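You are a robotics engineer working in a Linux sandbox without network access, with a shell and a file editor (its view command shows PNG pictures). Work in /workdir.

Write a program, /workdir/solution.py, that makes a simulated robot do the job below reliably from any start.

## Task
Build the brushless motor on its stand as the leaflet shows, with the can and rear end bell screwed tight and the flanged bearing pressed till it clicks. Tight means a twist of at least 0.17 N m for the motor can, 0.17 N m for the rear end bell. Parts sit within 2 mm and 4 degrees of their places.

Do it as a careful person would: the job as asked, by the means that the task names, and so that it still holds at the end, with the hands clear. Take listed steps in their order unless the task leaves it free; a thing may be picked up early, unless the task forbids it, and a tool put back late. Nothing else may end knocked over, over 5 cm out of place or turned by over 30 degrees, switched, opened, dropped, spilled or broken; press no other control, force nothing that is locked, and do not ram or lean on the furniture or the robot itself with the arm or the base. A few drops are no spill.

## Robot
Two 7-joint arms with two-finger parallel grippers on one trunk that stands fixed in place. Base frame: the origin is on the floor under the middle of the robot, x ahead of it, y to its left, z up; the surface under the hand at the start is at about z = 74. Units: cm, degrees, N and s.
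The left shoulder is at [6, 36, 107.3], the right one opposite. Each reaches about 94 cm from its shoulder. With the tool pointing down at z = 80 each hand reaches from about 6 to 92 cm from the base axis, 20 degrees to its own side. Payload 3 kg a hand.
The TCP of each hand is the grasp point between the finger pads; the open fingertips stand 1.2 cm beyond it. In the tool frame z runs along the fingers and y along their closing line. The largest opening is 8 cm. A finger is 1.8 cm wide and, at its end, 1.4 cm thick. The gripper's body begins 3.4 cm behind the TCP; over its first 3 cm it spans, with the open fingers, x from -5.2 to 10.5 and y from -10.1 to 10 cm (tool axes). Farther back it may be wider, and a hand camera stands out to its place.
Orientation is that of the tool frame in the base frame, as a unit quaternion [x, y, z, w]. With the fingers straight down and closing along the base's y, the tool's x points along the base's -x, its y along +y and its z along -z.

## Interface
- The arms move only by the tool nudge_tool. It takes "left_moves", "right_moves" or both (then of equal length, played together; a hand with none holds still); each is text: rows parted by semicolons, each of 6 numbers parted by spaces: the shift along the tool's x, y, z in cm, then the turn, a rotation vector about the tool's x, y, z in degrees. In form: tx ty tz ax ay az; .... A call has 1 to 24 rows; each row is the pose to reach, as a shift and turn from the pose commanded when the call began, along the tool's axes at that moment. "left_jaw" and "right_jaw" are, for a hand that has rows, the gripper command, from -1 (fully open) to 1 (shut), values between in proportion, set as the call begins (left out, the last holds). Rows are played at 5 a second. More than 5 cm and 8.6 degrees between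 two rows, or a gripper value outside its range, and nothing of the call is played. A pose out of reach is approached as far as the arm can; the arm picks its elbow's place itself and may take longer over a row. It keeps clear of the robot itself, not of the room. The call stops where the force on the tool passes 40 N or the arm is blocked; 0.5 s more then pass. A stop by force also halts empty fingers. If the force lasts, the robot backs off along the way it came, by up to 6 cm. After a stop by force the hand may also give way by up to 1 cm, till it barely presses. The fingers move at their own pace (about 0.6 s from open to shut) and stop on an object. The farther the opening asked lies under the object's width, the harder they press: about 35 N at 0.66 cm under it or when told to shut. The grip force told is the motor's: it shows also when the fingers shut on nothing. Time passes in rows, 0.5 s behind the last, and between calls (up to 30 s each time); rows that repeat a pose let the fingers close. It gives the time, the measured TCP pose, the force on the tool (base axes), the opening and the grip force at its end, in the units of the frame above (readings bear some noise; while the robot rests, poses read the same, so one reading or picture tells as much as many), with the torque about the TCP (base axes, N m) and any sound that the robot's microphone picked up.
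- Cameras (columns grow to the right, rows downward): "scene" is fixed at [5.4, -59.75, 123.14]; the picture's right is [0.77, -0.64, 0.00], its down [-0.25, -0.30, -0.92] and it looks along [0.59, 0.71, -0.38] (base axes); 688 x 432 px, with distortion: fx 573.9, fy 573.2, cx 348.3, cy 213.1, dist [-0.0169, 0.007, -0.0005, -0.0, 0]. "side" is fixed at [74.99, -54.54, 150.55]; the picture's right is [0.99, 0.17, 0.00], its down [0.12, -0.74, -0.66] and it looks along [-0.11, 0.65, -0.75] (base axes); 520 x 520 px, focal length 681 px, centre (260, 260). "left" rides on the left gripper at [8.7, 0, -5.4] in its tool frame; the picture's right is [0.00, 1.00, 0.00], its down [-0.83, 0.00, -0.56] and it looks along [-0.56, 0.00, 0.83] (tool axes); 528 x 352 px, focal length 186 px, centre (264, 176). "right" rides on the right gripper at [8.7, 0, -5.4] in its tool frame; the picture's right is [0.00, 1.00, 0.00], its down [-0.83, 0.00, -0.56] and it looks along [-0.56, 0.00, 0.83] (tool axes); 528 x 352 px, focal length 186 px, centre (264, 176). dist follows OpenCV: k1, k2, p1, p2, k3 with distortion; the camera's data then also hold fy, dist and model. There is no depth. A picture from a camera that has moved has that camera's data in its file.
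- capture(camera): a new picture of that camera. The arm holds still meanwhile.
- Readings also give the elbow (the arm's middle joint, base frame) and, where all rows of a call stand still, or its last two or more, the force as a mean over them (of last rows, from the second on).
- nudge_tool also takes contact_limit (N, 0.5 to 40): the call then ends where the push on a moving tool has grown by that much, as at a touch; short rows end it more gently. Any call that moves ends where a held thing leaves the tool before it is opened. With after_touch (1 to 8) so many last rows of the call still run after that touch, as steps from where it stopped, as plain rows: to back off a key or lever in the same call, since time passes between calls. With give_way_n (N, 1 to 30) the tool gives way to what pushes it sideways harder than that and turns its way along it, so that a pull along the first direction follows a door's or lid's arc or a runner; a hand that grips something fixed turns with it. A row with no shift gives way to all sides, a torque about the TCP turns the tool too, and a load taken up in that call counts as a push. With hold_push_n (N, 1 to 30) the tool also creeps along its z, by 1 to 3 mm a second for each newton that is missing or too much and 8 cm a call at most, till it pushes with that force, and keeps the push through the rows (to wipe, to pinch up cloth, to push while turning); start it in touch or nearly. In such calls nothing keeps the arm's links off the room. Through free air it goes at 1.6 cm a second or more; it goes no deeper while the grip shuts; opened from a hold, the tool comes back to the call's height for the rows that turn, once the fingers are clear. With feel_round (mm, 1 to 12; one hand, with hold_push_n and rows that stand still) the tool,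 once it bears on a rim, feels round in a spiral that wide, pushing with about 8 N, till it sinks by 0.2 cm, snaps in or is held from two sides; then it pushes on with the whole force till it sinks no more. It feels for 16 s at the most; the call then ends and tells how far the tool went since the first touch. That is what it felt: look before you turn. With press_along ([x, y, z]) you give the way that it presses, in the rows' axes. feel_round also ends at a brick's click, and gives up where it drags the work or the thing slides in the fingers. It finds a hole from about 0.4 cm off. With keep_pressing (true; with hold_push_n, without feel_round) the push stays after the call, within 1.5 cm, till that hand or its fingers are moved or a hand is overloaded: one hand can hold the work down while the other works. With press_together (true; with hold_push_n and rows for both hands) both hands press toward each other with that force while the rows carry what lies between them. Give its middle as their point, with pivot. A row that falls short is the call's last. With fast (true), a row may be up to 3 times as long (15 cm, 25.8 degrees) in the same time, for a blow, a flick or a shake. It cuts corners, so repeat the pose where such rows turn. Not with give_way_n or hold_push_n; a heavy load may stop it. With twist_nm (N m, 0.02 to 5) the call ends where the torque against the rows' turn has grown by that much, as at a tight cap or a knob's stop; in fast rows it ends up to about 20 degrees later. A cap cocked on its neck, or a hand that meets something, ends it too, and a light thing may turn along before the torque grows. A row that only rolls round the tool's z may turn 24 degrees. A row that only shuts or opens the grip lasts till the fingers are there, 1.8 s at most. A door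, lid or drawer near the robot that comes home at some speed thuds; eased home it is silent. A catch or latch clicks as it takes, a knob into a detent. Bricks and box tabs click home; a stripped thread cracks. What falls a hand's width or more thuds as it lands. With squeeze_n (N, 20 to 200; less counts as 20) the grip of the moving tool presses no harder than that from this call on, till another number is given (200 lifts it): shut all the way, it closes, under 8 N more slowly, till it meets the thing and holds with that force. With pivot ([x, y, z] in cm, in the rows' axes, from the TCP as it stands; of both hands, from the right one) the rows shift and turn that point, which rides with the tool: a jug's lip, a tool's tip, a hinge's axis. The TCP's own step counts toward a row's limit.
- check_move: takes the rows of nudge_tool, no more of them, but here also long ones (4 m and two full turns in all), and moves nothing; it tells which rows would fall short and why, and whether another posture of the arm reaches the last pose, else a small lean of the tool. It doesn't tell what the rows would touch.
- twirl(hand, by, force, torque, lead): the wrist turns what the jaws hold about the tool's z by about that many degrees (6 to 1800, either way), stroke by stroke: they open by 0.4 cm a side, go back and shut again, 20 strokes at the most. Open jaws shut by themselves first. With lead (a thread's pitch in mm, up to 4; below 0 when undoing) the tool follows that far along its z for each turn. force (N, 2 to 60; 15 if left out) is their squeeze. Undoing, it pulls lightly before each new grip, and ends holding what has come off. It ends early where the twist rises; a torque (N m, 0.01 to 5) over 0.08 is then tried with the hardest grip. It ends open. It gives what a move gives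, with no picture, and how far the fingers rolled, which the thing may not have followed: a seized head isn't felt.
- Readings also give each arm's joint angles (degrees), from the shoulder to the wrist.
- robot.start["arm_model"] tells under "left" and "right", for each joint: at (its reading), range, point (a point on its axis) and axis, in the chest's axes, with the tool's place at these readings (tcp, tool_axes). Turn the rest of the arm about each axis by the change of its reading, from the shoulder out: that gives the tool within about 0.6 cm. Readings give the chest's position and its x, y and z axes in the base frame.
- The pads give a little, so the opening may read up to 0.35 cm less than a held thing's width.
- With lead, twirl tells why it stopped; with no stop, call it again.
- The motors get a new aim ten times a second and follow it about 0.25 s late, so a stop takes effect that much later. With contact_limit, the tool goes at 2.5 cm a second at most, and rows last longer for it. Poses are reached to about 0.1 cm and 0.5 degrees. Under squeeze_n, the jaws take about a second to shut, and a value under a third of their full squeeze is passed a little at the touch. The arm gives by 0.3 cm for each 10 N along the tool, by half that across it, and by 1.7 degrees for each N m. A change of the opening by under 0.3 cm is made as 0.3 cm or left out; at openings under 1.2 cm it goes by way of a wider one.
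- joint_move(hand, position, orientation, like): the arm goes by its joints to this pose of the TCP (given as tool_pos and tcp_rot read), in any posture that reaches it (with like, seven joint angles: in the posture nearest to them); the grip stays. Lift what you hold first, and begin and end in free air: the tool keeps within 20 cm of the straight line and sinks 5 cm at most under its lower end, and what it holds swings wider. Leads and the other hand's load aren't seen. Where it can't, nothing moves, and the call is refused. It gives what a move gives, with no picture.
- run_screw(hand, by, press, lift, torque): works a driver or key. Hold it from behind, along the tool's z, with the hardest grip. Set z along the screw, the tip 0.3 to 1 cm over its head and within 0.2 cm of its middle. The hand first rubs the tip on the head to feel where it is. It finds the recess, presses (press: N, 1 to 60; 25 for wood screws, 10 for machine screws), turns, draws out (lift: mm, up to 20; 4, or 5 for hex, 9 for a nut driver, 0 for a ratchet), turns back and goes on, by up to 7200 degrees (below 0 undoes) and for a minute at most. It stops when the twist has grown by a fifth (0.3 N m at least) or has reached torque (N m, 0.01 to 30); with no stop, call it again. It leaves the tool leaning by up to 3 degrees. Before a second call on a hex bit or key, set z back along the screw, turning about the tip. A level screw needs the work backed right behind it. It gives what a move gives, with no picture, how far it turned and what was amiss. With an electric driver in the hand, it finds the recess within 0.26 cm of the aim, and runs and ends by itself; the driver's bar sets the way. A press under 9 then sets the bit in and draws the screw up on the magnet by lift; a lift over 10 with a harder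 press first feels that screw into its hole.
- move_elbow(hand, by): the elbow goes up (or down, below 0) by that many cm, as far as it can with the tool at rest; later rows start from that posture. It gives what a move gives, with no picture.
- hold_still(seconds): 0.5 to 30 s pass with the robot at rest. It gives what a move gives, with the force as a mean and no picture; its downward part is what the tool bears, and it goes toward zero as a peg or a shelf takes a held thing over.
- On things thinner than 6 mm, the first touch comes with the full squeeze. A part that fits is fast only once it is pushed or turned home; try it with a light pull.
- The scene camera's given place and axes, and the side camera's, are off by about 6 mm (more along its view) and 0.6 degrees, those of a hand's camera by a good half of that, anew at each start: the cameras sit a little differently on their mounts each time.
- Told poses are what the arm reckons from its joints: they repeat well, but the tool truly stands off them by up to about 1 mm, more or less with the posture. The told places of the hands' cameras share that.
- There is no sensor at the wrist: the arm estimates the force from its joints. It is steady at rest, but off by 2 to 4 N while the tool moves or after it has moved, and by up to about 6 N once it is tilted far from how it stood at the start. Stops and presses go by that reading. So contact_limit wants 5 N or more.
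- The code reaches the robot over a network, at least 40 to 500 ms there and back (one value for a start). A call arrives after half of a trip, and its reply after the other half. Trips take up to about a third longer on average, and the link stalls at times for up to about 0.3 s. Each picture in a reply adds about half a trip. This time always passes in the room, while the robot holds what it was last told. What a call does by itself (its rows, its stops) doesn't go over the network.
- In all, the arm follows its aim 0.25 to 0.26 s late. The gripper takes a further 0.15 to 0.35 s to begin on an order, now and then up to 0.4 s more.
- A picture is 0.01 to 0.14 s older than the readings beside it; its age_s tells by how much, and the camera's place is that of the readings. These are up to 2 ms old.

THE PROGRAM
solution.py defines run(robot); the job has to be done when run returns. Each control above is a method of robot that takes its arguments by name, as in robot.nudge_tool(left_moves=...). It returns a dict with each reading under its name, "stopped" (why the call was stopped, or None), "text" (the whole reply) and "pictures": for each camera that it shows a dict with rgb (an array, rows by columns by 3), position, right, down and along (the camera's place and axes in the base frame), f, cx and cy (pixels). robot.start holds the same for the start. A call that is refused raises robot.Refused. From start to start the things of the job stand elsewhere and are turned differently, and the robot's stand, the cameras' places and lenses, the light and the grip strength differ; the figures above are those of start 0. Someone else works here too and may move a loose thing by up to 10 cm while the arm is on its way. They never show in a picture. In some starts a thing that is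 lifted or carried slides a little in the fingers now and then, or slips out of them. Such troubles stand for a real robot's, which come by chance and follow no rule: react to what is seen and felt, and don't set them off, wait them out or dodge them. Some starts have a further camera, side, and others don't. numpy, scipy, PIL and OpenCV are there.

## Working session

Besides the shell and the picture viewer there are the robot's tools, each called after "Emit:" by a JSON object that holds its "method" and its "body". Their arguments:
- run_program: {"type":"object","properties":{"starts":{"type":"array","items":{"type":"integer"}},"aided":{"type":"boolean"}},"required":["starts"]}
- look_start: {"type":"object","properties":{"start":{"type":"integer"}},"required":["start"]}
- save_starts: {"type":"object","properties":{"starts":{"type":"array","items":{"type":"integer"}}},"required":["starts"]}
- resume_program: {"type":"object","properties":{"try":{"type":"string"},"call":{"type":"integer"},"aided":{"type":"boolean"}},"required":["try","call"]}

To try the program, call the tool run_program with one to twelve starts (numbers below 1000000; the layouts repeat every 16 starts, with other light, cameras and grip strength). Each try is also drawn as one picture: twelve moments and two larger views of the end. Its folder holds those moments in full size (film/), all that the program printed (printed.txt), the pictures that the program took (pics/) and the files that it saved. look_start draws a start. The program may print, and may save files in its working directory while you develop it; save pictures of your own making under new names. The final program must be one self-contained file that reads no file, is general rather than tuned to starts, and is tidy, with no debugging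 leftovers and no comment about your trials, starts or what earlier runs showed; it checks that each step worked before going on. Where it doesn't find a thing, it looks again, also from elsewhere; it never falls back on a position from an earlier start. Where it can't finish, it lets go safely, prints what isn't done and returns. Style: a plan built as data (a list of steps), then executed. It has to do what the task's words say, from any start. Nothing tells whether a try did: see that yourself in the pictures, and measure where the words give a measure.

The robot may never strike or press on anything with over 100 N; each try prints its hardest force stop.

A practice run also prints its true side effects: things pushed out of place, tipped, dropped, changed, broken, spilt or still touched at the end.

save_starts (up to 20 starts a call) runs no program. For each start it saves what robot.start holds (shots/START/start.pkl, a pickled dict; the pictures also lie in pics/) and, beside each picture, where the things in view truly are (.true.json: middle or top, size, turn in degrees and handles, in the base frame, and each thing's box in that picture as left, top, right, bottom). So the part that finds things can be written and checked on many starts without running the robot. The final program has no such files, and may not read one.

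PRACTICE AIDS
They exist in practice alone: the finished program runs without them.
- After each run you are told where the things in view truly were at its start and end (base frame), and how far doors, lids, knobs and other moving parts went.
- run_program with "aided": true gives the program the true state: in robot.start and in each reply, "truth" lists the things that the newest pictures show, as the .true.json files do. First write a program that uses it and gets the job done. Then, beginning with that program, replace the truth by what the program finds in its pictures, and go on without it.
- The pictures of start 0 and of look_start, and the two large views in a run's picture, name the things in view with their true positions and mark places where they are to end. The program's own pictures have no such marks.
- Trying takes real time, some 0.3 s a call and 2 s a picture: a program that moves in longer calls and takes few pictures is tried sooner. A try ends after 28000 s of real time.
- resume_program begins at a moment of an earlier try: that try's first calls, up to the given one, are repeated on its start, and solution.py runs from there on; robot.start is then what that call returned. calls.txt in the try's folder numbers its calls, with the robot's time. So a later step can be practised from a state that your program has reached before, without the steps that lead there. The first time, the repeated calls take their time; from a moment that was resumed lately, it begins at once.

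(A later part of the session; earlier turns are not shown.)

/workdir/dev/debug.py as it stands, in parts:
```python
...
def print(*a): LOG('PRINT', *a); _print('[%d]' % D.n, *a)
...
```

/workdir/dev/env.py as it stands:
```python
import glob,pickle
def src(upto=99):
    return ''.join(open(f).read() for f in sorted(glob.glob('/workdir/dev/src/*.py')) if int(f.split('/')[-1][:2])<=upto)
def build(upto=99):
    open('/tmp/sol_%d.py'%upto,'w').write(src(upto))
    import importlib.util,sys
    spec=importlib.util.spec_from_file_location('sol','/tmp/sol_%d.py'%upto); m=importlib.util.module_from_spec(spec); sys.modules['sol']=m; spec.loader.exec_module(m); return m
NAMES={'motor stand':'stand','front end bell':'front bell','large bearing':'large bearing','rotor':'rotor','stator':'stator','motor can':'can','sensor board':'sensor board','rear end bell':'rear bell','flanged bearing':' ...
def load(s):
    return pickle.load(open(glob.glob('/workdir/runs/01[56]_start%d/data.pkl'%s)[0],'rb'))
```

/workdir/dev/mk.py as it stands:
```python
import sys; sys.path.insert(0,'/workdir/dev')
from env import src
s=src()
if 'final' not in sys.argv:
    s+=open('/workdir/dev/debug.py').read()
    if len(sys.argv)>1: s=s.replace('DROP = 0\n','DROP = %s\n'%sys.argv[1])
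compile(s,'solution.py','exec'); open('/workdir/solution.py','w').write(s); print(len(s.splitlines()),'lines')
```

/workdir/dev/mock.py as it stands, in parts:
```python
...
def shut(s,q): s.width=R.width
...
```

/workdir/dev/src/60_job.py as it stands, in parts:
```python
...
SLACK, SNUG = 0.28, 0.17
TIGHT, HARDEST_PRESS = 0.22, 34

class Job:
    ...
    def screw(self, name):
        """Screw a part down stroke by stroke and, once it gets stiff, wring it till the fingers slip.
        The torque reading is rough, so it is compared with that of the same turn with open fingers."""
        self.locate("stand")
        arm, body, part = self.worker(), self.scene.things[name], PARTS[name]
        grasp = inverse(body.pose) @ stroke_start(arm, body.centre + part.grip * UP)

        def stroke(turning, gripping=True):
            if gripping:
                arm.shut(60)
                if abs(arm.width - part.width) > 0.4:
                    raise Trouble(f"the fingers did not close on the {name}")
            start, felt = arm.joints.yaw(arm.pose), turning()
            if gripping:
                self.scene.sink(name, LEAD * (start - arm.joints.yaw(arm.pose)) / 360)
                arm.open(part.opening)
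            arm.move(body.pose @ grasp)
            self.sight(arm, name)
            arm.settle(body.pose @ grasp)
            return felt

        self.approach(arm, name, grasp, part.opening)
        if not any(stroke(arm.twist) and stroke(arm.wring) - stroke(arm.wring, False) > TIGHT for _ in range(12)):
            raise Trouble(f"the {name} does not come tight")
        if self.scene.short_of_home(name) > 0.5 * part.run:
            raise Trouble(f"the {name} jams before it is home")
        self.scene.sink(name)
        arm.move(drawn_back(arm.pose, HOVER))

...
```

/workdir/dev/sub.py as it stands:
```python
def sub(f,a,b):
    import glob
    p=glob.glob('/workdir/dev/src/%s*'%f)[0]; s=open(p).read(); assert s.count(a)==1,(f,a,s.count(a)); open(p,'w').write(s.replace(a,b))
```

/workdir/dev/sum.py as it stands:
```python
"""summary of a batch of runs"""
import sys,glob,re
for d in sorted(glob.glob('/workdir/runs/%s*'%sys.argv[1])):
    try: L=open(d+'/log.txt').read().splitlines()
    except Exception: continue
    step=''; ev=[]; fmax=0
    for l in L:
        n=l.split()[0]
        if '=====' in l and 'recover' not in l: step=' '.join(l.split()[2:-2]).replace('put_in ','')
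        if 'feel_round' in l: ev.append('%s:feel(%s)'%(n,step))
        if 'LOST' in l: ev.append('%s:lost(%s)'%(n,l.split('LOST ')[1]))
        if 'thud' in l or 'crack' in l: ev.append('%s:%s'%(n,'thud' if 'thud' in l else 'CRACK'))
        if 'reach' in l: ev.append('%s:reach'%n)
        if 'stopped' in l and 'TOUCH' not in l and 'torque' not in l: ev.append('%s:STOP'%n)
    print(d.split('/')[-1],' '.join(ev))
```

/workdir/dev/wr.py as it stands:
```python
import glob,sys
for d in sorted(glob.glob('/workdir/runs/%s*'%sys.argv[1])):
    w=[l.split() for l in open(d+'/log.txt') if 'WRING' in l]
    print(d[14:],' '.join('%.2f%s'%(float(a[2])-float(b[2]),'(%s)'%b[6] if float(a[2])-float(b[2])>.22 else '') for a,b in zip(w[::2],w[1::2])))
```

```bash
cd /workdir/runs; sed -n 218,226p 043_start44/calls.txt | cut -c1-400; grep -n "squeeze" 043_start44/log.txt | sed -n 8,14p | cut -c1-330; cat ../dev/src/20_things.py | sed -n 1,200p | grep -n -i "PARTS\b\|squeeze\|Part(" 
```

```text
218 474.7 s nudge_tool
219 476.0 s nudge_tool
220 480.2 s nudge_tool
221 480.4 s capture
222 482.1 s nudge_tool
223 483.9 s nudge_tool
224 484.8 s nudge_tool
225 485.8 s nudge_tool
226 486.7 s nudge_tool
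220:186   . l rows 1 {'squeeze_n': 60, 'left_jaw': 1} [78.74, 11.52, 84.36] f [-0.5, -1.0, 0.2] mz 0.19 w 4.96 t 396.4 J [16, 56, 4, 65, -3, 58, 53] 
229:195   . l rows 1 {'squeeze_n': 60, 'left_jaw': 1} [78.82, 11.57, 84.35] f [0.0, 0.4, 3.5] mz 0.08 w 4.92 t 416.2 J [17, 56, 3, 65, -2, 58, 53] 
237:203   . l rows 1 {'squeeze_n': 60, 'left_jaw': 1} [78.78, 11.53, 84.33] f [-0.4, 0.6, 1.5] mz 0.08 w 4.96 t 435.1 J [16, 56, 3, 65, -3, 58, 53] 
243:209   . l rows 1 {'squeeze_n': 60, 'left_jaw': 1} [78.79, 11.57, 84.33] f [-0.6, -0.4, 0.9] mz 0.04 w 4.92 t 451.8 J [16, 56, 4, 65, -4, 58, 53] 
251:217   . l rows 1 {'squeeze_n': 60, 'left_jaw': 1} [78.81, 11.55, 84.23] f [-0.1, -1.3, 1.7] mz 0.08 w 4.92 t 470.8 J [16, 57, 4, 64, -5, 59, 54] 
258:223   . l rows 1 {'squeeze_n': 60, 'left_jaw': 1} [78.81, 11.56, 84.25] f [-1.8, -0.3, 1.7] mz 0.04 w 4.92 t 483.9 J [17, 57, 2, 64, -2, 59, 53] 
307:268   . l rows 1 {'squeeze_n': 20, 'left_jaw': 1} [72.27, -12.13, 77.02] f [-1.3, -0.4, 1.2] mz 0.08 w 3.84 t 539.4 J [27, 70, 14, 58, -17, 39, 2] 
89:# The parts that can lie on their sides: their widths, and the heights at which each width can be held.
105:    squeeze: float
119:PARTS = {
120:    "stand": Part(4.95, 60, 1.2),
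121:    "front bell": Part(4.18, 25, 1.45, onto="stand", entry=0.6, seat=2.1),
122:    "large bearing": Part(2.2, 20, 1.2, onto="front bell", entry=0.4, seat=2.85),
123:    "rotor": Part(2.26, 30, 2.2, 1.2, onto="large bearing", entry=3.3, seat=4.9),
124:    "stator": Part(4.0, 30, 1.8, 0.5, onto="rotor", entry=4.5, seat=5.3),
125:    "can": Part(5.0, 35, 2.05, 1.2, onto="stator", entry=5.2, seat=5.65, run=0.3),
126:    "sensor board": Part(4.0, 20, 1.15, onto="can", entry=1.4, seat=8.75, dip=0.3),
127:    "rear bell": Part(5.0, 30, 0.7, onto="can", entry=0.8, seat=9.1, run=0.3),
128:    "flanged bearing": Part(1.9, 20, 1.2, onto="rear bell", entry=0.4, seat=9.85, run=0.1),
```

```bash
cd /workdir && cp solution.py /tmp/solution_debug_043.py && cat > solution.py <<'EOF'
import numpy as np
def run(robot):
    s = robot.start
    h = 'left' if s['left_tool_pos'][2] < s['right_tool_pos'][2] else 'right'
    def mv(rows, **k):
        if 'jaw' in k: k[h+'_jaw'] = k.pop('jaw')
        return robot.nudge_tool(**{h+'_moves': rows}, **k)
    def yaw():
        d = {t['name']: t for t in robot.capture(camera='scene').get('truth', [])}
        return [d[n]['yaw'] if n in d else None for n in ('motor stand','motor can','rear end bell')]
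    def wring():
        t = [mv('0 0 0 0 0 4')[h+'_moment'][2] for _ in range(12)]
        return t
    def back():
        mv('0 0 0 0 0 0', jaw=1-2*6.8/8)
        mv('; '.join('0 0 0 0 0 %d' % (-8*i) for i in range(1,7)))
    print('start', yaw())
    t = wring(); back(); print('open', t, '%.2f' % np.mean(t[4:]))
    for sq in (20, 20, 24, 28, 60):
        r = mv('0 0 0 0 0 0', jaw=1, squeeze_n=sq)
        t = wring(); g = mv('0 0 0 0 0 0'); back()
        print(sq, 'grip', r[h+'_grip_force'], g[h+'_grip_force'], 'w', r[h+'_gripper_width'], t, '%.2f' % np.mean(t[4:]), yaw())
EOF
grep -n "STIFF" runs/043_start4[468]/log.txt; sed -n '/^305 /,/^311 /p' runs/043_start46/log.txt | cut -c1-200;  sed -n '/^204 /,/^210 /p' runs/043_start48/log.txt | cut -c1-200; sed -n '/^218 /,/^224 /p' runs/043_start44/log.txt | cut -c1-200
```

```text
runs/043_start44/log.txt:253:218 STIFF 
runs/043_start44/log.txt:398:347 STIFF 
runs/043_start46/log.txt:266:225 STIFF 
runs/043_start46/log.txt:304:260 STIFF 
runs/043_start46/log.txt:352:305 STIFF 
runs/043_start46/log.txt:499:436 STIFF 
runs/043_start48/log.txt:242:204 STIFF 
runs/043_start48/log.txt:381:327 STIFF 
305   . r rows 24 {'twist_nm': 0.25} [52.96, 15.99, 84.2] f [-1.5, -3.3, -0.4] mz -0.01 w 4.93 t 648.0 J [36, 44, 14, 90, -13, 48, -14] stopped in row 16 (right hand): the torque grew by the amount as
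305 STIFF 
306   . r rows 1 {'right_jaw': -0.7} [52.96, 16.0, 84.21] f [0.2, -1.1, -0.3] mz 0.0 w 6.85 t 649.4 J [36, 44, 14, 90, -13, 48, -14] 
307   . r rows 17 {} [53.06, 16.12, 84.13] f [0.1, -0.9, -1.1] mz 0.04 w 6.85 t 653.6 J [20, 50, 35, 88, -33, 53, -123] 
308 motor True can est [53.02 16.16 82.13] tilt 0.0 ['0.25/102', '0.89/20', '0.00/0', '0.36/50', '0.00/0', '0.91/204']
309   . r rows 2 {} [53.09, 16.13, 84.25] f [0.9, -0.1, -1.0] mz 0.04 w 6.85 t 655.7 J [20, 50, 35, 88, -33, 53, -123] 
310   . r rows 2 {} [53.0, 16.11, 84.27] f [0.9, -0.3, -0.7] mz 0.07 w 6.85 t 656.9 J [20, 49, 35, 88, -33, 53, -123] 
311   . r rows 2 {} [53.03, 16.0, 84.12] f [1.3, 0.2, -1.2] mz 0.06 w 6.85 t 658.2 J [20, 49, 35, 89, -33, 52, -123] 
204   . l rows 24 {'twist_nm': 0.25} [48.08, -5.65, 84.18] f [1.2, -0.8, -0.1] mz 0.02 w 4.93 t 460.1 J [42, 27, 2, 118, -1, 35, -55] stopped in row 15 (left hand): the torque grew by the amount asked
204 STIFF 
205   . l rows 1 {'left_jaw': -0.7} [48.07, -5.66, 84.18] f [0.7, -1.8, -0.4] mz 0.04 w 6.83 t 461.4 J [42, 27, 2, 118, -1, 35, -55] 
206   . l rows 16 {} [47.99, -5.72, 84.2] f [1.0, -0.3, 0.7] mz 0.02 w 6.83 t 465.3 J [63, 28, -18, 118, 14, 36, 42] 
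207 motor True can est [47.92 -5.73 82.09] tilt 0.0 ['0.30/95', '0.61/16', '0.00/0', '0.61/29', '0.00/0', '0.80/202']
208   . l rows 2 {} [48.01, -5.73, 84.09] f [1.3, 0.7, 0.8] mz 0.0 w 6.83 t 467.3 J [63, 28, -18, 118, 14, 36, 42] 
209   . l rows 1 {'squeeze_n': 60, 'left_jaw': 1} [48.02, -5.72, 84.1] f [1.1, 0.8, 1.0] mz 0.0 w 4.93 t 469.3 J [63, 28, -18, 118, 14, 36, 42] 
210   . l rows 1 {} [48.02, -5.72, 84.1] f [0.1, 0.7, -1.2] mz 0.0 w 4.93 t 470.3 J [62, 28, -17, 118, 14, 36, 39] 
218   . l rows 24 {'twist_nm': 0.25} [78.86, 11.55, 84.2] f [-1.7, -0.4, 2.7] mz 0.04 w 4.92 t 474.7 J [5, 59, 22, 64, -22, 61, -56] stopped in row 16 (left hand): the torque grew by the amount asked;
218 STIFF 
219   . l rows 1 {'left_jaw': -0.7} [78.86, 11.56, 84.19] f [-1.6, -0.3, 2.8] mz 0.06 w 6.82 t 476.0 J [5, 59, 22, 64, -22, 61, -56] 
220   . l rows 17 {} [78.78, 11.46, 84.23] f [-2.1, -0.2, 1.9] mz 0.07 w 6.82 t 480.2 J [17, 57, 2, 65, -2, 59, 53] 
221 motor True can est [78.83 11.65 82.16] tilt 0.0 ['0.55/79', '0.80/15', '0.00/0', '0.83/27', '0.00/0', '0.84/204']
222   . l rows 2 {} [78.8, 11.58, 84.24] f [-2.3, 0.0, 2.0] mz 0.1 w 6.82 t 482.1 J [17, 57, 2, 65, -2, 59, 53] 
223   . l rows 1 {'squeeze_n': 60, 'left_jaw': 1} [78.81, 11.56, 84.25] f [-1.8, -0.3, 1.7] mz 0.04 w 4.92 t 483.9 J [17, 57, 2, 64, -2, 59, 53] 
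224   . l rows 1 {} [78.81, 11.54, 84.25] f [-0.6, -0.5, 1.5] mz 0.06 w 4.92 t 484.8 J [17, 57, 3, 64, -3, 59, 49] 
```

Emit:
{"method": "resume_program", "body": {"try": "043_start44", "call": 222, "aided": true}}

```text
start 44: the program ran to its end; ended at 587 s after 100 calls; force stops 0; side effects: none; picture: runs/044_start44/film.png
truly, at the start (base frame, cm): motor stand middle [78.8, 11.6, 76.7], turned 4.0 degrees; front end bell middle [57.6, 10.4, 75.6], turned -142.0 degrees; large bearing middle [74.9, 21.9, 75.7], turned -95.0 degrees; rotor middle [64.8, 15.2, 79.8], turned -95.0 degrees; stator middle [58.6, 22.1, 77.2], turned -121.0 degrees; sensor board middle [72.1, -11.9, 75.9], turned -95.0 degrees; motor can middle [61.3, 2.6, 77.3], turned 71.0 degrees; rear end bell middle [55.9, -5.4, 75.7], turned -78.0 degrees; flanged bearing middle [62.6, -11.2, 75.7], turned -95.0 degrees; blue parts board middle [66.0, 5.6, 75.6], turned -95.0 degrees
truly, at the end (base frame, cm): motor stand middle [79.1, 11.6, 76.7], turned -34.0 degrees; front end bell middle [79.1, 11.6, 78.8], turned 143.0 degrees; large bearing middle [79.0, 11.6, 79.5], turned -133.0 degrees; rotor middle [79.0, 11.5, 81.6], turned -138.0 degrees; stator middle [79.0, 11.6, 82.0], turned -163.0 degrees; sensor board middle [72.1, -12.0, 75.9], turned -95.0 degrees; motor can middle [79.1, 11.6, 82.1], turned -13.0 degrees; rear end bell middle [55.9, -5.4, 75.7], turned -78.0 degrees; flanged bearing middle [62.6, -11.2, 75.7], turned -95.0 degrees; blue parts board middle [66.0, 5.6, 75.6], turned -95.0 degrees; motor leaflet middle [96.3, 3.0, 87.3], turned -87.0 degrees
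start [3.0, 30.0, -78.0]
open [0.02, 0.03, 0.01, -0.03, 0.1, 0.08, 0.04, 0.1, 0.1, -0.01, -0.08, -0.08] 0.03
20 grip 16.7 19.3 w 4.96 [0.1, 0.37, 0.1, 0.38, 0.48, 0.38, 0.3, 0.34, 0.46, 0.3, 0.26, 0.43] 0.37 [2.0, 24.0, -78.0]
20 grip 17.3 19.1 w 4.96 [0.4, 0.43, 0.29, 0.16, 0.34, 0.46, 0.36, 0.27, 0.36, 0.5, 0.32, 0.32] 0.37 [1.0, 22.0, -78.0]
24 grip 21.7 24.0 w 4.96 [0.2, 0.56, 0.42, 0.25, 0.38, 0.57, 0.36, 0.19, 0.34, 0.55, 0.42, 0.4] 0.40 [-1.0, 20.0, -78.0]
28 grip 26.2 24.9 w 4.98 [0.2, 0.44, 0.47, 0.35, 0.18, 0.53, 0.52, 0.3, 0.26, 0.56, 0.58, 0.34] 0.41 [-4.0, 17.0, -78.0]
60 grip 43.1 41.5 w 4.96 [0.6, 0.47, 0.48, 0.52, 0.61, 0.59, 0.57, 0.61, 0.6, 0.7, 0.64, 0.59] 0.61 [-34.0, -13.0, -78.0]
```

Emit:
{"method": "resume_program", "body": {"try": "043_start46", "call": 311, "aided": true}}

```text
start 46: the program ran to its end; ended at 770 s after 100 calls; force stops 0; side effects: none; picture: runs/045_start46/film.png
truly, at the start (base frame, cm): motor stand middle [52.8, 16.0, 76.7], turned -173.0 degrees; front end bell middle [53.1, -5.3, 75.6], turned -102.0 degrees; large bearing middle [70.1, 16.1, 75.7], turned -89.0 degrees; rotor middle [60.8, 8.4, 79.8], turned -89.0 degrees; stator middle [75.0, 8.5, 77.2], turned 90.0 degrees; sensor board middle [70.9, -17.9, 75.9], turned -89.0 degrees; motor can middle [52.8, 3.4, 77.3], turned 136.0 degrees; rear end bell middle [78.7, -14.1, 75.4], turned -39.0 degrees; flanged bearing middle [61.4, -18.1, 75.7], turned -89.0 degrees; blue parts board middle [63.0, -1.1, 75.6], turned -89.0 degrees
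truly, at the end (base frame, cm): motor stand middle [53.0, 16.0, 76.7], turned -179.0 degrees; front end bell middle [53.1, 16.0, 78.8], turned 179.0 degrees; large bearing middle [53.1, 16.0, 79.5], turned -102.0 degrees; rotor middle [53.1, 16.0, 81.6], turned -102.0 degrees; stator middle [53.1, 16.0, 82.0], turned 60.0 degrees; sensor board middle [70.9, -17.9, 75.9], turned -89.0 degrees; motor can middle [53.1, 16.0, 82.1], turned 58.0 degrees; rear end bell middle [78.7, -14.2, 75.4], turned -38.0 degrees; flanged bearing middle [61.4, -18.1, 75.7], turned -89.0 degrees; blue parts board middle [63.1, -1.1, 75.6], turned -89.0 degrees
start [-173.0, 71.0, -39.0]
open [0.01, -0.02, -0.02, -0.08, -0.1, 0.04, 0.04, 0.12, 0.09, 0.1, 0.18, 0.09] 0.07
20 grip 19.5 20.2 w 4.96 [0.27, 0.34, 0.42, 0.57, 0.7, 0.36, 0.28, 0.48, 0.45, 0.25, 0.52, 0.72] 0.47 [-174.0, 63.0, -39.0]
20 grip 19.5 20.3 w 4.93 [0.5, 0.38, 0.25, 0.44, 0.51, 0.28, 0.35, 0.52, 0.46, 0.24, 0.26, 0.39] 0.38 [-175.0, 62.0, -39.0]
24 grip 25.2 24.3 w 4.93 [0.67, 0.47, 0.32, 0.59, 0.79, 0.55, 0.39, 0.66, 0.61, 0.4, 0.33, 0.57] 0.54 [-176.0, 61.0, -39.0]
28 grip 24.4 24.6 w 4.93 [0.68, 0.63, 0.21, 0.47, 0.68, 0.67, 0.36, 0.48, 0.61, 0.48, 0.22, 0.28] 0.47 [-178.0, 59.0, -39.0]
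60 grip 24.6 24.8 w 4.96 [0.66, 0.62, 0.57, 0.34, 0.62, 0.55, 0.45, 0.43, 0.66, 0.82, 0.53, 0.48] 0.57 [-179.0, 58.0, -38.0]
```

Emit:
{"method": "resume_program", "body": {"try": "043_start48", "call": 208, "aided": true}}

```text
start 48: the program ran to its end; ended at 576 s after 100 calls; force stops 0; side effects: none; picture: runs/046_start48/film.png
truly, at the start (base frame, cm): motor stand middle [48.2, -5.6, 76.7], turned 50.0 degrees; front end bell middle [60.2, 5.3, 75.6], turned 7.0 degrees; large bearing middle [66.7, 21.6, 75.7], turned -88.0 degrees; rotor middle [57.5, 13.8, 79.8], turned -88.0 degrees; stator middle [67.4, 3.9, 77.2], turned -51.0 degrees; sensor board middle [67.7, -12.4, 75.9], turned -88.0 degrees; motor can middle [78.6, -16.0, 76.5], turned 14.0 degrees; rear end bell middle [74.8, 16.0, 75.4], turned 122.0 degrees; flanged bearing middle [58.2, -12.6, 75.7], turned -88.0 degrees; blue parts board middle [59.7, 4.4, 75.6], turned -88.0 degrees; motor leaflet middle [91.6, -6.0, 87.3], turned -94.0 degrees
truly, at the end (base frame, cm): motor stand middle [48.1, -5.7, 76.7], turned 26.0 degrees; front end bell middle [48.1, -5.7, 78.8], turned 23.0 degrees; large bearing middle [48.1, -5.7, 79.5], turned -115.0 degrees; rotor middle [48.1, -5.6, 81.6], turned -111.0 degrees; stator middle [48.1, -5.6, 82.0], turned -74.0 degrees; sensor board middle [67.7, -12.4, 75.9], turned -88.0 degrees; motor can middle [48.1, -5.7, 82.1], turned 109.0 degrees; rear end bell middle [74.8, 15.9, 75.4], turned 122.0 degrees; flanged bearing middle [58.2, -12.7, 75.7], turned -88.0 degrees; blue parts board middle [59.7, 4.4, 75.6], turned -88.0 degrees; motor leaflet middle [91.6, -6.0, 87.3], turned -94.0 degrees
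start [49.0, 146.0, 122.0]
open [0.0, 0.01, 0.04, 0.05, 0.02, 0.14, 0.15, 0.11, 0.06, 0.12, 0.16, 0.13] 0.11
20 grip 16.9 20.9 w 4.96 [-0.01, 0.08, 0.2, 0.19, 0.37, 0.48, 0.37, 0.24, 0.37, 0.32, 0.23, 0.23] 0.33 [49.0, 132.0, 122.0]
20 grip 16.4 20.0 w 4.96 [0.31, 0.33, 0.23, 0.19, 0.33, 0.48, 0.3, 0.14, 0.48, 0.29, 0.25, 0.19] 0.31 [48.0, 131.0, 122.0]
24 grip 21.3 24.4 w 4.96 [0.33, 0.49, 0.49, 0.38, 0.47, 0.59, 0.29, 0.28, 0.44, 0.51, 0.4, 0.25] 0.40 [47.0, 130.0, 122.0]
28 grip 25.4 26.4 w 4.93 [0.42, 0.59, 0.54, 0.34, 0.31, 0.5, 0.37, 0.21, 0.23, 0.52, 0.5, 0.32] 0.37 [46.0, 129.0, 122.0]
60 grip 42.8 42.5 w 4.93 [0.23, 0.58, 0.84, 0.84, 0.78, 0.64, 0.48, 0.49, 0.84, 0.8, 0.64, 0.71] 0.67 [26.0, 109.0, 122.0]
```

```bash
cd /workdir/dev && python - <<'EOF'
from sub import sub
sub('60', 'TIGHT, HARDEST_PRESS = 0.22, 34', 'SCREWING_GRIP, TIGHT, HARDEST_PRESS = 27, 0.22, 34')
sub('60', '''        """Screw a part down stroke by stroke and, once it gets stiff, wring it till the fingers slip.
        The torque reading is rough, so it is compared with that of the same turn with open fingers."""''',
'''        """Screw a part down stroke by stroke and, once it gets stiff, wring it till the fingers slip,
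        which they do before the stand turns along.  The torque reading is rough, so it is compared
        with that of the same turn with open fingers."""''')
sub('60', 'arm.shut(60)', 'arm.shut(SCREWING_GRIP)')
EOF
python mk.py && grep -n "SCREWING_GRIP" ../solution.py
```

```text
2120 lines
1616:SCREWING_GRIP, TIGHT, HARDEST_PRESS = 27, 0.22, 34
1911:                arm.shut(SCREWING_GRIP)
```

Emit:
{"method": "run_program", "body": {"starts": [44,45,46,48,49,50,35,52,53,54,55,56]}}

```text
start 44: the program ran to its end; ended at 871 s after 483 calls; force stops 0; side effects: none; picture: runs/047_start44/film.png
truly, at the start (base frame, cm): motor stand middle [78.8, 11.6, 76.7], turned 4.0 degrees; front end bell middle [57.6, 10.4, 75.6], turned -142.0 degrees; large bearing middle [74.9, 21.9, 75.7], turned -95.0 degrees; rotor middle [64.8, 15.2, 79.8], turned -95.0 degrees; stator middle [58.6, 22.1, 77.2], turned -121.0 degrees; sensor board middle [72.1, -11.9, 75.9], turned -95.0 degrees; motor can middle [61.3, 2.6, 77.3], turned 71.0 degrees; rear end bell middle [55.9, -5.4, 75.7], turned -78.0 degrees; flanged bearing middle [62.6, -11.2, 75.7], turned -95.0 degrees; blue parts board middle [66.0, 5.6, 75.6], turned -95.0 degrees
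truly, at the end (base frame, cm): motor stand middle [78.9, 11.5, 76.7], turned -2.0 degrees; front end bell middle [79.0, 11.5, 78.8], turned 175.0 degrees; large bearing middle [78.9, 11.5, 79.5], turned -103.0 degrees; rotor middle [79.0, 11.5, 81.6], turned -106.0 degrees; stator middle [78.9, 11.6, 82.0], turned -129.0 degrees; sensor board middle [78.9, 11.5, 85.5], turned -102.0 degrees; motor can middle [79.0, 11.5, 82.1], turned 133.0 degrees; rear end bell middle [79.0, 11.5, 85.5], turned -83.0 degrees; flanged bearing middle [79.0, 11.5, 86.5], turned -98.0 degrees
[483] The motor is built.

start 45: the program ran to its end; ended at 888 s after 523 calls; force stops 0; side effects: none; picture: runs/047_start45/film.png
truly, at the start (base frame, cm): motor stand middle [58.3, 31.4, 76.7], turned -139.0 degrees; front end bell middle [54.1, 18.0, 75.6], turned -61.0 degrees; large bearing middle [70.0, 32.7, 75.7], turned -80.0 degrees; rotor middle [62.0, 23.6, 79.8], turned -80.0 degrees; stator middle [72.4, 25.0, 77.2], turned -11.0 degrees; sensor board middle [76.1, -0.8, 75.9], turned -80.0 degrees; motor can middle [80.6, 10.2, 77.3], turned 60.0 degrees; rear end bell middle [58.3, 1.9, 75.7], turned 97.0 degrees; flanged bearing middle [66.7, -2.5, 75.7], turned -80.0 degrees; blue parts board middle [65.7, 14.6, 75.6], turned -80.0 degrees
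truly, at the end (base frame, cm): motor stand middle [58.3, 31.2, 76.7], turned -143.0 degrees; front end bell middle [58.3, 31.2, 78.8], turned -146.0 degrees; large bearing middle [58.3, 31.2, 79.5], turned -87.0 degrees; rotor middle [58.3, 31.2, 81.6], turned -84.0 degrees; stator middle [58.3, 31.2, 82.0], turned -18.0 degrees; sensor board middle [58.3, 31.2, 85.5], turned -92.0 degrees; motor can middle [58.3, 31.2, 82.1], turned -129.0 degrees; rear end bell middle [58.3, 31.2, 85.5], turned 102.0 degrees; flanged bearing middle [58.3, 31.2, 86.5], turned -85.0 degrees
[523] The motor is built.

start 46: the program ran to its end; ended at 976 s after 477 calls; force stops 0; side effects: none; picture: runs/047_start46/film.png
truly, at the start (base frame, cm): motor stand middle [52.8, 16.0, 76.7], turned -173.0 degrees; front end bell middle [53.1, -5.3, 75.6], turned -102.0 degrees; large bearing middle [70.1, 16.1, 75.7], turned -89.0 degrees; rotor middle [60.8, 8.4, 79.8], turned -89.0 degrees; stator middle [75.0, 8.5, 77.2], turned 90.0 degrees; sensor board middle [70.9, -17.9, 75.9], turned -89.0 degrees; motor can middle [52.8, 3.4, 77.3], turned 136.0 degrees; rear end bell middle [78.7, -14.1, 75.4], turned -39.0 degrees; flanged bearing middle [61.4, -18.1, 75.7], turned -89.0 degrees; blue parts board middle [63.0, -1.1, 75.6], turned -89.0 degrees
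truly, at the end (base frame, cm): motor stand middle [53.0, 16.2, 76.7], turned -175.0 degrees; front end bell middle [53.0, 16.2, 78.8], turned -178.0 degrees; large bearing middle [53.0, 16.3, 79.5], turned -84.0 degrees; rotor middle [53.0, 16.3, 81.6], turned -93.0 degrees; stator middle [53.0, 16.3, 82.0], turned 80.0 degrees; sensor board middle [53.0, 16.3, 85.5], turned -87.0 degrees; motor can middle [53.0, 16.2, 82.1], turned 62.0 degrees; rear end bell middle [53.0, 16.2, 85.5], turned -45.0 degrees; flanged bearing middle [53.0, 16.2, 86.5], turned -106.0 degrees
[53] Trouble: the large bearing slipped out of the fingers
[92] Trouble: the large bearing does not sit right
[477] The motor is built.

start 48: the program ran to its end; ended at 849 s after 443 calls; force stops 0; side effects: none; picture: runs/047_start48/film.png
truly, at the start (base frame, cm): motor stand middle [48.2, -5.6, 76.7], turned 50.0 degrees; front end bell middle [60.2, 5.3, 75.6], turned 7.0 degrees; large bearing middle [66.7, 21.6, 75.7], turned -88.0 degrees; rotor middle [57.5, 13.8, 79.8], turned -88.0 degrees; stator middle [67.4, 3.9, 77.2], turned -51.0 degrees; sensor board middle [67.7, -12.4, 75.9], turned -88.0 degrees; motor can middle [78.6, -16.0, 76.5], turned 14.0 degrees; rear end bell middle [74.8, 16.0, 75.4], turned 122.0 degrees; flanged bearing middle [58.2, -12.6, 75.7], turned -88.0 degrees; blue parts board middle [59.7, 4.4, 75.6], turned -88.0 degrees; motor leaflet middle [91.6, -6.0, 87.3], turned -94.0 degrees
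truly, at the end (base frame, cm): motor stand middle [48.2, -5.7, 76.7], turned 47.0 degrees; front end bell middle [48.1, -5.8, 78.8], turned 45.0 degrees; large bearing middle [48.1, -5.7, 79.5], turned -90.0 degrees; rotor middle [48.1, -5.8, 81.6], turned -95.0 degrees; stator middle [48.1, -5.8, 82.0], turned -55.0 degrees; sensor board middle [48.1, -5.8, 85.5], turned -95.0 degrees; motor can middle [48.1, -5.8, 82.1], turned 144.0 degrees; rear end bell middle [48.1, -5.8, 85.5], turned 126.0 degrees; flanged bearing middle [48.1, -5.8, 86.5], turned -86.0 degrees
[443] The motor is built.

start 49: the program ran to its end; ended at 915 s after 599 calls; force stops 0; side effects: none; picture: runs/047_start49/film.png
truly, at the start (base frame, cm): motor stand middle [58.1, 0.6, 76.7], turned 95.0 degrees; front end bell middle [48.9, 14.2, 75.6], turned 177.0 degrees; large bearing middle [54.9, 10.7, 75.7], turned -89.0 degrees; rotor middle [45.5, 3.1, 79.8], turned -89.0 degrees; stator middle [39.0, -12.7, 77.2], turned 52.0 degrees; sensor board middle [55.5, -23.3, 75.9], turned -89.0 degrees; motor can middle [60.3, -15.4, 77.3], turned -1.0 degrees; rear end bell middle [38.7, -21.3, 75.7], turned -127.0 degrees; flanged bearing middle [46.0, -23.4, 75.7], turned -89.0 degrees; blue parts board middle [47.7, -6.4, 75.6], turned -89.0 degrees; motor leaflet middle [79.5, -11.4, 87.3], turned -91.0 degrees
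truly, at the end (base frame, cm): motor stand middle [58.1, 0.6, 76.7], turned 94.0 degrees; front end bell middle [58.1, 0.6, 78.8], turned 92.0 degrees; large bearing middle [58.1, 0.6, 79.5], turned -94.0 degrees; rotor middle [58.1, 0.6, 81.6], turned -93.0 degrees; stator middle [58.2, 0.6, 82.0], turned 47.0 degrees; sensor board middle [58.1, 0.6, 85.5], turned -91.0 degrees; motor can middle [58.1, 0.6, 82.1], turned 108.0 degrees; rear end bell middle [58.1, 0.6, 85.5], turned -129.0 degrees; flanged bearing middle [58.1, 0.6, 86.5], turned -89.0 degrees
[599] The motor is built.

start 50: the program ran to its end; ended at 725 s after 379 calls; force stops 0; side effects: none; picture: runs/047_start50/film.png
truly, at the start (base frame, cm): motor stand middle [64.1, 1.4, 76.7], turned 53.0 degrees; front end bell middle [81.5, 17.3, 75.5], turned -19.0 degrees; large bearing middle [74.6, 25.6, 75.7], turned -91.0 degrees; rotor middle [65.0, 18.2, 79.8], turned -91.0 degrees; stator middle [61.9, 28.2, 77.2], turned 15.0 degrees; sensor board middle [74.2, -8.4, 75.9], turned -91.0 degrees; motor can middle [88.0, -3.5, 76.5], turned 132.0 degrees; rear end bell middle [56.7, 13.7, 75.7], turned -177.0 degrees; flanged bearing middle [64.7, -8.3, 75.7], turned -91.0 degrees; blue parts board middle [66.9, 8.7, 75.6], turned -91.0 degrees
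truly, at the end (base frame, cm): motor stand middle [64.2, 1.4, 76.7], turned 52.0 degrees; front end bell middle [64.2, 1.4, 78.8], turned -131.0 degrees; large bearing middle [64.2, 1.4, 79.5], turned -98.0 degrees; rotor middle [64.2, 1.4, 81.6], turned -91.0 degrees; stator middle [64.1, 1.4, 82.0], turned 11.0 degrees; sensor board middle [64.3, 1.5, 85.5], turned -93.0 degrees; motor can middle [64.2, 1.4, 82.1], turned -40.0 degrees; rear end bell middle [64.2, 1.4, 85.5], turned 180.0 degrees; flanged bearing middle [64.2, 1.4, 86.5], turned -91.0 degrees
[379] The motor is built.

start 35: the program ran to its end; ended at 805 s after 448 calls; force stops 0; side effects: none; picture: runs/047_start35/film.png
truly, at the start (base frame, cm): motor stand middle [59.5, -8.0, 76.7], turned 56.0 degrees; front end bell middle [59.0, 2.5, 75.6], turned 9.0 degrees; large bearing middle [77.6, 27.1, 75.7], turned -89.0 degrees; rotor middle [68.2, 19.5, 79.8], turned -89.0 degrees; stator middle [65.8, 30.4, 77.2], turned 140.0 degrees; sensor board middle [78.0, -6.9, 75.9], turned -89.0 degrees; motor can middle [60.8, 13.5, 77.3], turned 135.0 degrees; rear end bell middle [85.2, -9.2, 75.4], turned 0.0 degrees; flanged bearing middle [68.5, -7.0, 75.7], turned -89.0 degrees; blue parts board middle [70.3, 10.0, 75.6], turned -89.0 degrees
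truly, at the end (base frame, cm): motor stand middle [59.4, -8.0, 76.7], turned 54.0 degrees; front end bell middle [59.4, -8.1, 78.8], turned 52.0 degrees; large bearing middle [59.4, -8.1, 79.5], turned -96.0 degrees; rotor middle [59.4, -8.1, 81.6], turned -89.0 degrees; stator middle [59.4, -8.1, 82.0], turned 136.0 degrees; sensor board middle [59.4, -8.1, 85.5], turned -87.0 degrees; motor can middle [59.4, -8.1, 82.1], turned -134.0 degrees; rear end bell middle [59.4, -8.1, 85.5], turned -45.0 degrees; flanged bearing middle [59.4, -8.1, 86.5], turned -100.0 degrees
[300] Trouble: the stand is not where it was
[448] The motor is built.

start 52: the program ran to its end; ended at 926 s after 634 calls; force stops 0; side effects: none; picture: runs/047_start52/film.png
truly, at the start (base frame, cm): motor stand middle [50.2, -9.0, 76.7], turned -77.0 degrees; front end bell middle [73.9, 18.1, 75.6], turned -136.0 degrees; large bearing middle [67.7, 25.2, 75.7], turned -91.0 degrees; rotor middle [58.1, 17.8, 79.8], turned -91.0 degrees; stator middle [49.9, 27.0, 77.2], turned 117.0 degrees; sensor board middle [67.3, -8.8, 75.9], turned -91.0 degrees; motor can middle [76.3, 23.5, 76.9], turned -78.0 degrees; rear end bell middle [75.3, 6.7, 75.4], turned -116.0 degrees; flanged bearing middle [57.8, -8.7, 75.7], turned -91.0 degrees; blue parts board middle [60.0, 8.3, 75.6], turned -91.0 degrees
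truly, at the end (base frame, cm): motor stand middle [50.1, -9.1, 76.7], turned -78.0 degrees; front end bell middle [50.1, -9.1, 78.8], turned -81.0 degrees; large bearing middle [50.1, -9.0, 79.5], turned -92.0 degrees; rotor middle [50.1, -9.0, 81.6], turned -91.0 degrees; stator middle [50.1, -9.0, 82.0], turned 112.0 degrees; sensor board middle [50.1, -9.0, 85.5], turned -89.0 degrees; motor can middle [50.1, -9.1, 82.1], turned -42.0 degrees; rear end bell middle [50.1, -9.1, 85.5], turned -102.0 degrees; flanged bearing middle [50.1, -9.1, 86.5], turned -93.0 degrees
[634] The motor is built.

start 53: the program ran to its end; ended at 961 s after 639 calls; force stops 0; side effects: none; picture: runs/047_start53/film.png
truly, at the start (base frame, cm): motor stand middle [75.7, 7.5, 76.7], turned -89.0 degrees; front end bell middle [64.7, 9.5, 75.6], turned 168.0 degrees; large bearing middle [77.8, 24.6, 75.7], turned -89.0 degrees; rotor middle [68.5, 16.8, 79.8], turned -89.0 degrees; stator middle [59.9, 24.1, 77.2], turned 82.0 degrees; sensor board middle [78.6, -9.4, 75.9], turned -89.0 degrees; motor can middle [89.3, 24.3, 76.5], turned 24.0 degrees; rear end bell middle [61.4, -4.1, 75.7], turned 18.0 degrees; flanged bearing middle [69.1, -9.7, 75.7], turned -89.0 degrees; blue parts board middle [70.7, 7.4, 75.6], turned -89.0 degrees
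truly, at the end (base frame, cm): motor stand middle [75.7, 7.4, 76.7], turned -90.0 degrees; front end bell middle [75.7, 7.4, 78.8], turned 88.0 degrees; large bearing middle [75.7, 7.4, 79.5], turned -92.0 degrees; rotor middle [75.7, 7.4, 81.6], turned -89.0 degrees; stator middle [75.7, 7.4, 82.0], turned 71.0 degrees; sensor board middle [75.7, 7.4, 85.5], turned -85.0 degrees; motor can middle [75.7, 7.4, 82.1], turned -40.0 degrees; rear end bell middle [75.7, 7.4, 85.5], turned 17.0 degrees; flanged bearing middle [75.7, 7.4, 86.5], turned -89.0 degrees
[84] Trouble: the stator is not where it was
[639] The motor is built.

start 54: the program ran to its end; ended at 1204 s after 662 calls; force stops 0; side effects: none; picture: runs/047_start54/film.png
truly, at the start (base frame, cm): motor stand middle [66.6, -1.3, 76.7], turned 11.0 degrees; front end bell middle [57.0, -7.4, 75.6], turned -176.0 degrees; large bearing middle [74.0, 14.8, 75.7], turned -90.0 degrees; rotor middle [64.4, 7.4, 79.8], turned -90.0 degrees; stator middle [82.7, -7.8, 76.0], turned 89.0 degrees; sensor board middle [73.7, -19.2, 75.9], turned -90.0 degrees; motor can middle [56.8, 4.9, 77.3], turned -83.0 degrees; rear end bell middle [60.7, 15.7, 75.7], turned -35.0 degrees; flanged bearing middle [64.2, -19.1, 75.7], turned -90.0 degrees; blue parts board middle [66.3, -2.1, 75.6], turned -90.0 degrees
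truly, at the end (base frame, cm): motor stand middle [66.8, -1.3, 76.7], turned 10.0 degrees; front end bell middle [66.8, -1.3, 78.8], turned -172.0 degrees; large bearing middle [66.8, -1.3, 79.5], turned -89.0 degrees; rotor middle [66.8, -1.3, 81.6], turned -91.0 degrees; stator middle [66.8, -1.3, 82.0], turned 39.0 degrees; sensor board middle [66.8, -1.3, 85.5], turned -90.0 degrees; motor can middle [66.8, -1.3, 82.1], turned -88.0 degrees; rear end bell middle [66.8, -1.3, 85.5], turned -34.0 degrees; flanged bearing middle [66.8, -1.3, 86.5], turned -89.0 degrees
[36] Trouble: the front bell slipped out of the fingers
[662] The motor is built.

start 55: the program ran to its end; ended at 970 s after 537 calls; force stops 0; side effects: none; picture: runs/047_start55/film.png
truly, at the start (base frame, cm): motor stand middle [80.2, -6.2, 76.7], turned -140.0 degrees; front end bell middle [60.6, -3.7, 75.6], turned 180.0 degrees; large bearing middle [76.2, 15.2, 75.7], turned -90.0 degrees; rotor middle [66.7, 7.7, 79.8], turned -90.0 degrees; stator middle [84.1, 14.7, 76.9], turned 100.0 degrees; sensor board middle [76.2, -18.8, 75.9], turned -90.0 degrees; motor can middle [58.3, 6.9, 77.3], turned -16.0 degrees; rear end bell middle [67.6, -2.3, 75.7], turned 174.0 degrees; flanged bearing middle [66.7, -18.8, 75.7], turned -90.0 degrees; blue parts board middle [68.7, -1.8, 75.6], turned -90.0 degrees
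truly, at the end (base frame, cm): motor stand middle [76.6, -8.5, 76.7], turned -142.0 degrees; front end bell middle [76.6, -8.5, 78.8], turned 36.0 degrees; large bearing middle [76.6, -8.5, 79.5], turned -65.0 degrees; rotor middle [76.6, -8.5, 81.6], turned -91.0 degrees; stator middle [76.6, -8.4, 82.0], turned 96.0 degrees; sensor board middle [76.6, -8.5, 85.5], turned -91.0 degrees; motor can middle [76.6, -8.5, 82.1], turned -176.0 degrees; rear end bell middle [76.6, -8.5, 85.5], turned 170.0 degrees; flanged bearing middle [76.6, -8.5, 86.5], turned -86.0 degrees
[46] Trouble: the front bell is not where it was
[537] The motor is built.

start 56: the program ran to its end; ended at 714 s after 406 calls; force stops 0; side effects: none; picture: runs/047_start56/film.png
truly, at the start (base frame, cm): motor stand middle [55.4, -4.2, 76.7], turned 45.0 degrees; front end bell middle [80.6, 8.0, 75.3], turned -154.0 degrees; large bearing middle [71.4, 16.2, 75.7], turned -80.0 degrees; rotor middle [63.3, 7.2, 79.8], turned -80.0 degrees; stator middle [57.9, 15.7, 77.2], turned -107.0 degrees; sensor board middle [77.2, -17.3, 75.9], turned -80.0 degrees; motor can middle [70.7, 4.8, 77.3], turned 142.0 degrees; rear end bell middle [57.0, -15.1, 75.7], turned -66.0 degrees; flanged bearing middle [67.8, -18.9, 75.7], turned -80.0 degrees; blue parts board middle [66.9, -1.9, 75.6], turned -80.0 degrees
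truly, at the end (base frame, cm): motor stand middle [55.5, -4.0, 76.7], turned 42.0 degrees; front end bell middle [55.6, -4.0, 78.8], turned -140.0 degrees; large bearing middle [55.6, -4.0, 79.5], turned -80.0 degrees; rotor middle [55.6, -4.0, 81.6], turned -83.0 degrees; stator middle [55.6, -3.9, 82.0], turned -113.0 degrees; sensor board middle [55.6, -4.0, 85.5], turned -79.0 degrees; motor can middle [55.6, -4.0, 82.1], turned -42.0 degrees; rear end bell middle [55.6, -4.0, 85.5], turned -61.0 degrees; flanged bearing middle [55.6, -4.0, 86.5], turned -80.0 degrees
[406] The motor is built.
```

```bash
cd /workdir/dev && python wr.py 047; python sum.py 047 | head -60
```

```text
047_start35 0.02 0.33(0.00) 0.31(0.00)
047_start44 -0.03 -0.07 0.47(0.00) 0.18 0.42(0.00)
047_start45 -0.11 -0.05 0.27(0.00) 0.04 -0.05 0.40(0.00)
047_start46 0.34(0.00) 0.03 0.40(0.00)
047_start48 0.31(0.00) 0.07 0.41(0.00)
047_start49 0.03 0.07 0.06 0.11 0.27(0.00) 0.08 -0.05 0.34(0.00)
047_start50 0.40(0.00) 0.34(0.00)
047_start52 -0.02 0.00 -0.04 -0.05 0.00 0.36(0.00) 0.05 0.00 0.29(0.00)
047_start53 0.10 0.00 0.06 0.01 0.40(0.00) 0.04 0.05 0.46(0.00)
047_start54 0.09 0.06 0.02 0.24(0.00) -0.02 0.12 -0.04 0.52(0.00)
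047_start55 0.06 0.30(0.00) -0.10 -0.04 0.38(0.00)
047_start56 0.43(0.00) -0.04 0.38(0.00)
047_start35 300:lost(stand)
047_start44 
047_start45 
047_start46 53:STOP 53:lost(large bearing)
047_start48 
047_start49 147:feel(can)
047_start50 
047_start52 
047_start53 84:lost(stator)
047_start54 36:STOP 36:lost(front bell)
047_start55 46:lost(front bell)
047_start56 
```

```bash
cd /workdir/runs; for s in 45 49 54 52 55; do echo "== $s"; awk '/WRING/{print "   >>> "$0} /rows 1 \{\}/{for(i=1;i<=NF;i++) if($i=="mz") printf "%s ", $(i+1)}' 047_start$s/log.txt | cut -c1-200 | grep "left 0.0[0-4]"; done; sed -n '/^29[0-9] /p;/^30[0-9] /p' 047_start35/log.txt | cut -c1-220
```

```text
== 45
0.19 0.38 0.21 0.6 0.61 0.46 0.21 0.24 0.42 0.22 0.34 0.6    >>> 269 WRING 0.39 w 4.94 left 0.00 
0.1 0.2 0.12 0.12 0.22 0.22 0.2 0.15 0.1 0.0 0.06 0.03    >>> 284 WRING 0.12 w 6.84 left 0.00 
0.38 0.51 0.51 0.44 0.45 0.29 0.44 0.36 0.42 0.4 0.74 0.63    >>> 459 WRING 0.47 w 4.94 left 0.00 
0.05 0.02 0.1 0.13 0.05 -0.02 0.14 0.22 0.06 -0.01 0.18 -0.04    >>> 477 WRING 0.07 w 6.83 left 0.00 
== 49
-0.01 -0.01 0.03 -0.14 -0.06 0.1 0.04 0.1 0.2 0.09 0.07 0.33    >>> 350 WRING 0.11 w 4.94 left 0.00 
-0.27 -0.18 -0.24 -0.16 -0.27 -0.2 -0.22 -0.16 -0.17 -0.09 -0.18 -0.01    >>> 366 WRING -0.16 w 6.84 left 0.00 
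0.09 0.14 0.16 0.18 0.07 0.1 0.32 0.46 0.27 -0.01 0.14 0.18    >>> 541 WRING 0.19 w 4.94 left 0.00 
-0.12 -0.06 -0.15 -0.23 -0.07 -0.21 -0.23 -0.16 -0.08 -0.15 -0.12 -0.17    >>> 556 WRING -0.15 w 6.84 left 0.00 
== 54
0.06 0.11 0.16 0.03 0.01 -0.01 -0.03 -0.07 0.05 0.05 0.02 0.08    >>> 317 WRING 0.01 w 6.75 left 0.04 
0.2 0.01 0.0 0.09 0.12 0.15 0.09 0.09 0.21 0.16 0.05 0.03    >>> 337 WRING 0.11 w 4.95 left 0.03 
0.01 0.08 0.02 -0.08 0.03 -0.08 0.0 0.06 0.16 0.19 0.2 0.17    >>> 352 WRING 0.09 w 6.84 left 0.02 
0.0 0.15 0.1 0.15 0.28 0.34 0.4 0.35 0.38 0.38 0.58 0.42    >>> 373 WRING 0.39 w 4.95 left 0.01 
0.27 0.2 0.25 0.18 0.15 0.09 0.27 0.27 0.2 0.18 0.11 -0.05    >>> 391 WRING 0.15 w 6.84 left 0.00 
0.14 0.09 0.04 0.12 0.13 0.11 0.12 0.14 0.09 -0.01 0.01 0.2    >>> 569 WRING 0.10 w 4.95 left 0.03 
0.01 0.1 0.13 0.22 0.15 0.15 0.08 0.06 0.12 0.13 0.22 0.23    >>> 584 WRING 0.14 w 6.84 left 0.01 
0.27 0.38 0.5 0.48 0.48 0.58 0.49 0.57 0.63 0.48 0.5 0.51    >>> 604 WRING 0.53 w 4.95 left 0.01 
0.01 -0.04 0.03 0.07 0.02 0.12 0.02 0.02 -0.04 -0.03 0.01 0.0    >>> 622 WRING 0.01 w 6.75 left 0.00 
== 52
0.05 0.29 0.17 0.26 0.42 0.38 0.62 0.49 0.38 0.37 0.65 0.43    >>> 382 WRING 0.47 w 4.96 left 0.00 
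0.04 0.2 0.08 0.2 0.05 0.21 0.06 0.06 0.25 0.06 0.08 0.12    >>> 400 WRING 0.11 w 6.85 left 0.00 
0.18 0.56 0.79 0.7 0.39 0.39 0.65 0.3 0.59 0.48 0.45 0.29    >>> 579 WRING 0.44 w 4.96 left 0.00 
0.18 0.05 0.23 0.08 0.15 0.17 0.22 0.32 0.16 0.07 0.08 0.02    >>> 597 WRING 0.15 w 6.85 left 0.00 
== 55
0.41 0.36 0.34 0.55 0.57 0.46 0.43 0.73 0.68 0.48 0.41 0.72    >>> 286 WRING 0.56 w 4.93 left 0.00 
0.17 0.26 0.32 0.4 0.27 0.34 0.24 0.22 0.29 0.37 0.15 0.22    >>> 302 WRING 0.26 w 6.85 left 0.00 
0.51 0.5 0.38 0.54 0.63 0.59 0.59 0.86 0.79 0.61 0.38 0.64    >>> 480 WRING 0.64 w 4.93 left 0.00 
0.39 0.27 0.19 0.26 0.24 0.45 0.14 0.27 0.26 0.3 0.34 0.11    >>> 495 WRING 0.26 w 6.82 left 0.00 
290   . r rows 7 {'contact_limit': 8} [84.46, -9.68, 79.37] f [-0.8, -1.3, 1.0] mz 0.23 w 6.8 t 515.9 J [0, 73, 33, 56, -39, 44, -155] 
291 sight True rear bell est [85.26 -9.31 75.52] tilt 14.2 ['0.86/161']
292   . r rows 6 {'contact_limit': 8} [85.33, -9.44, 76.54] f [-1.4, -2.4, -0.1] mz 0.14 w 6.8 t 518.3 J [3, 79, 32, 47, -39, 45, -157] 
293 sight True rear bell est [85.26 -9.31 75.51] tilt 14.0 ['0.76/160']
294   . r rows 2 {} [85.25, -9.32, 76.59] f [-1.0, -2.3, -0.3] mz 0.07 w 6.8 t 520.0 J [2, 78, 32, 49, -39, 43, -157] 
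295   . r rows 2 {} [85.24, -9.35, 76.45] f [-0.9, -2.0, 0.4] mz 0.14 w 6.8 t 521.0 J [2, 78, 32, 49, -39, 43, -157] 
296   . r rows 2 {} [85.33, -9.32, 76.51] f [-1.1, -1.3, 0.5] mz 0.18 w 6.8 t 522.0 J [3, 78, 32, 49, -39, 43, -157] 
297   . r rows 1 {'squeeze_n': 30, 'right_jaw': 1} [85.33, -9.32, 76.51] f [-1.2, -1.7, 0.4] mz 0.17 w 4.9 t 523.6 J [3, 78, 32, 49, -39, 43, -157] 
298   . r rows 4 {} [85.3, -9.28, 78.48] f [-2.2, -3.6, -2.1] mz 0.14 w 4.9 t 525.0 J [2, 76, 32, 51, -39, 43, -156] 
299   . r rows 17 {} [59.38, -8.15, 92.54] f [-2.3, -0.9, -0.3] mz 0.22 w 4.9 t 529.2 J [9, 19, 24, 120, -56, 44, -72] 
300 motor False sensor board est [59.5  -8.04 85.45] tilt 0.0 ['0.69/44', '0.00/1', '0.00/0', '0.00/0', '0.00/0', '0.52/47', '0.40/20']
300 LOST stand
300 PRINT Trouble: the stand is not where it was
300 ===== recover cpu 85
301   . r rows 4 {} [59.39, -8.07, 97.01] f [-1.5, -0.6, -2.0] mz 0.12 w 4.9 t 531.3 J [8, 14, 26, 120, -51, 46, -77] 
301 ===== put_in rear bell cpu 85
302   . r rows 14 {} [63.47, -3.94, 96.99] f [-1.0, -1.9, -0.1] mz 0.09 w 4.9 t 534.8 J [12, 24, 21, 104, -26, 51, -13] 
303   . r rows 14 {} [66.43, -0.98, 92.06] f [-1.8, -0.9, -1.0] mz 0.06 w 4.9 t 538.2 J [17, 36, 16, 90, -12, 55, 36] 
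305   . r rows 15 {} [73.45, -4.02, 92.03] f [-1.9, -0.8, -0.5] mz 0.03 w 4.9 t 542.0 J [6, 49, 28, 73, -24, 64, -53] 
307   . r rows 13 {} [73.31, -0.13, 92.01] f [-1.6, -0.7, 0.8] mz 0.2 w 4.9 t 545.5 J [20, 50, 13, 66, -11, 65, 30] 
308   . r rows 12 {} [73.48, 2.97, 92.06] f [-1.1, -0.9, -0.1] mz 0.15 w 4.9 t 548.6 J [28, 54, 3, 58, -3, 69, 102] 
```

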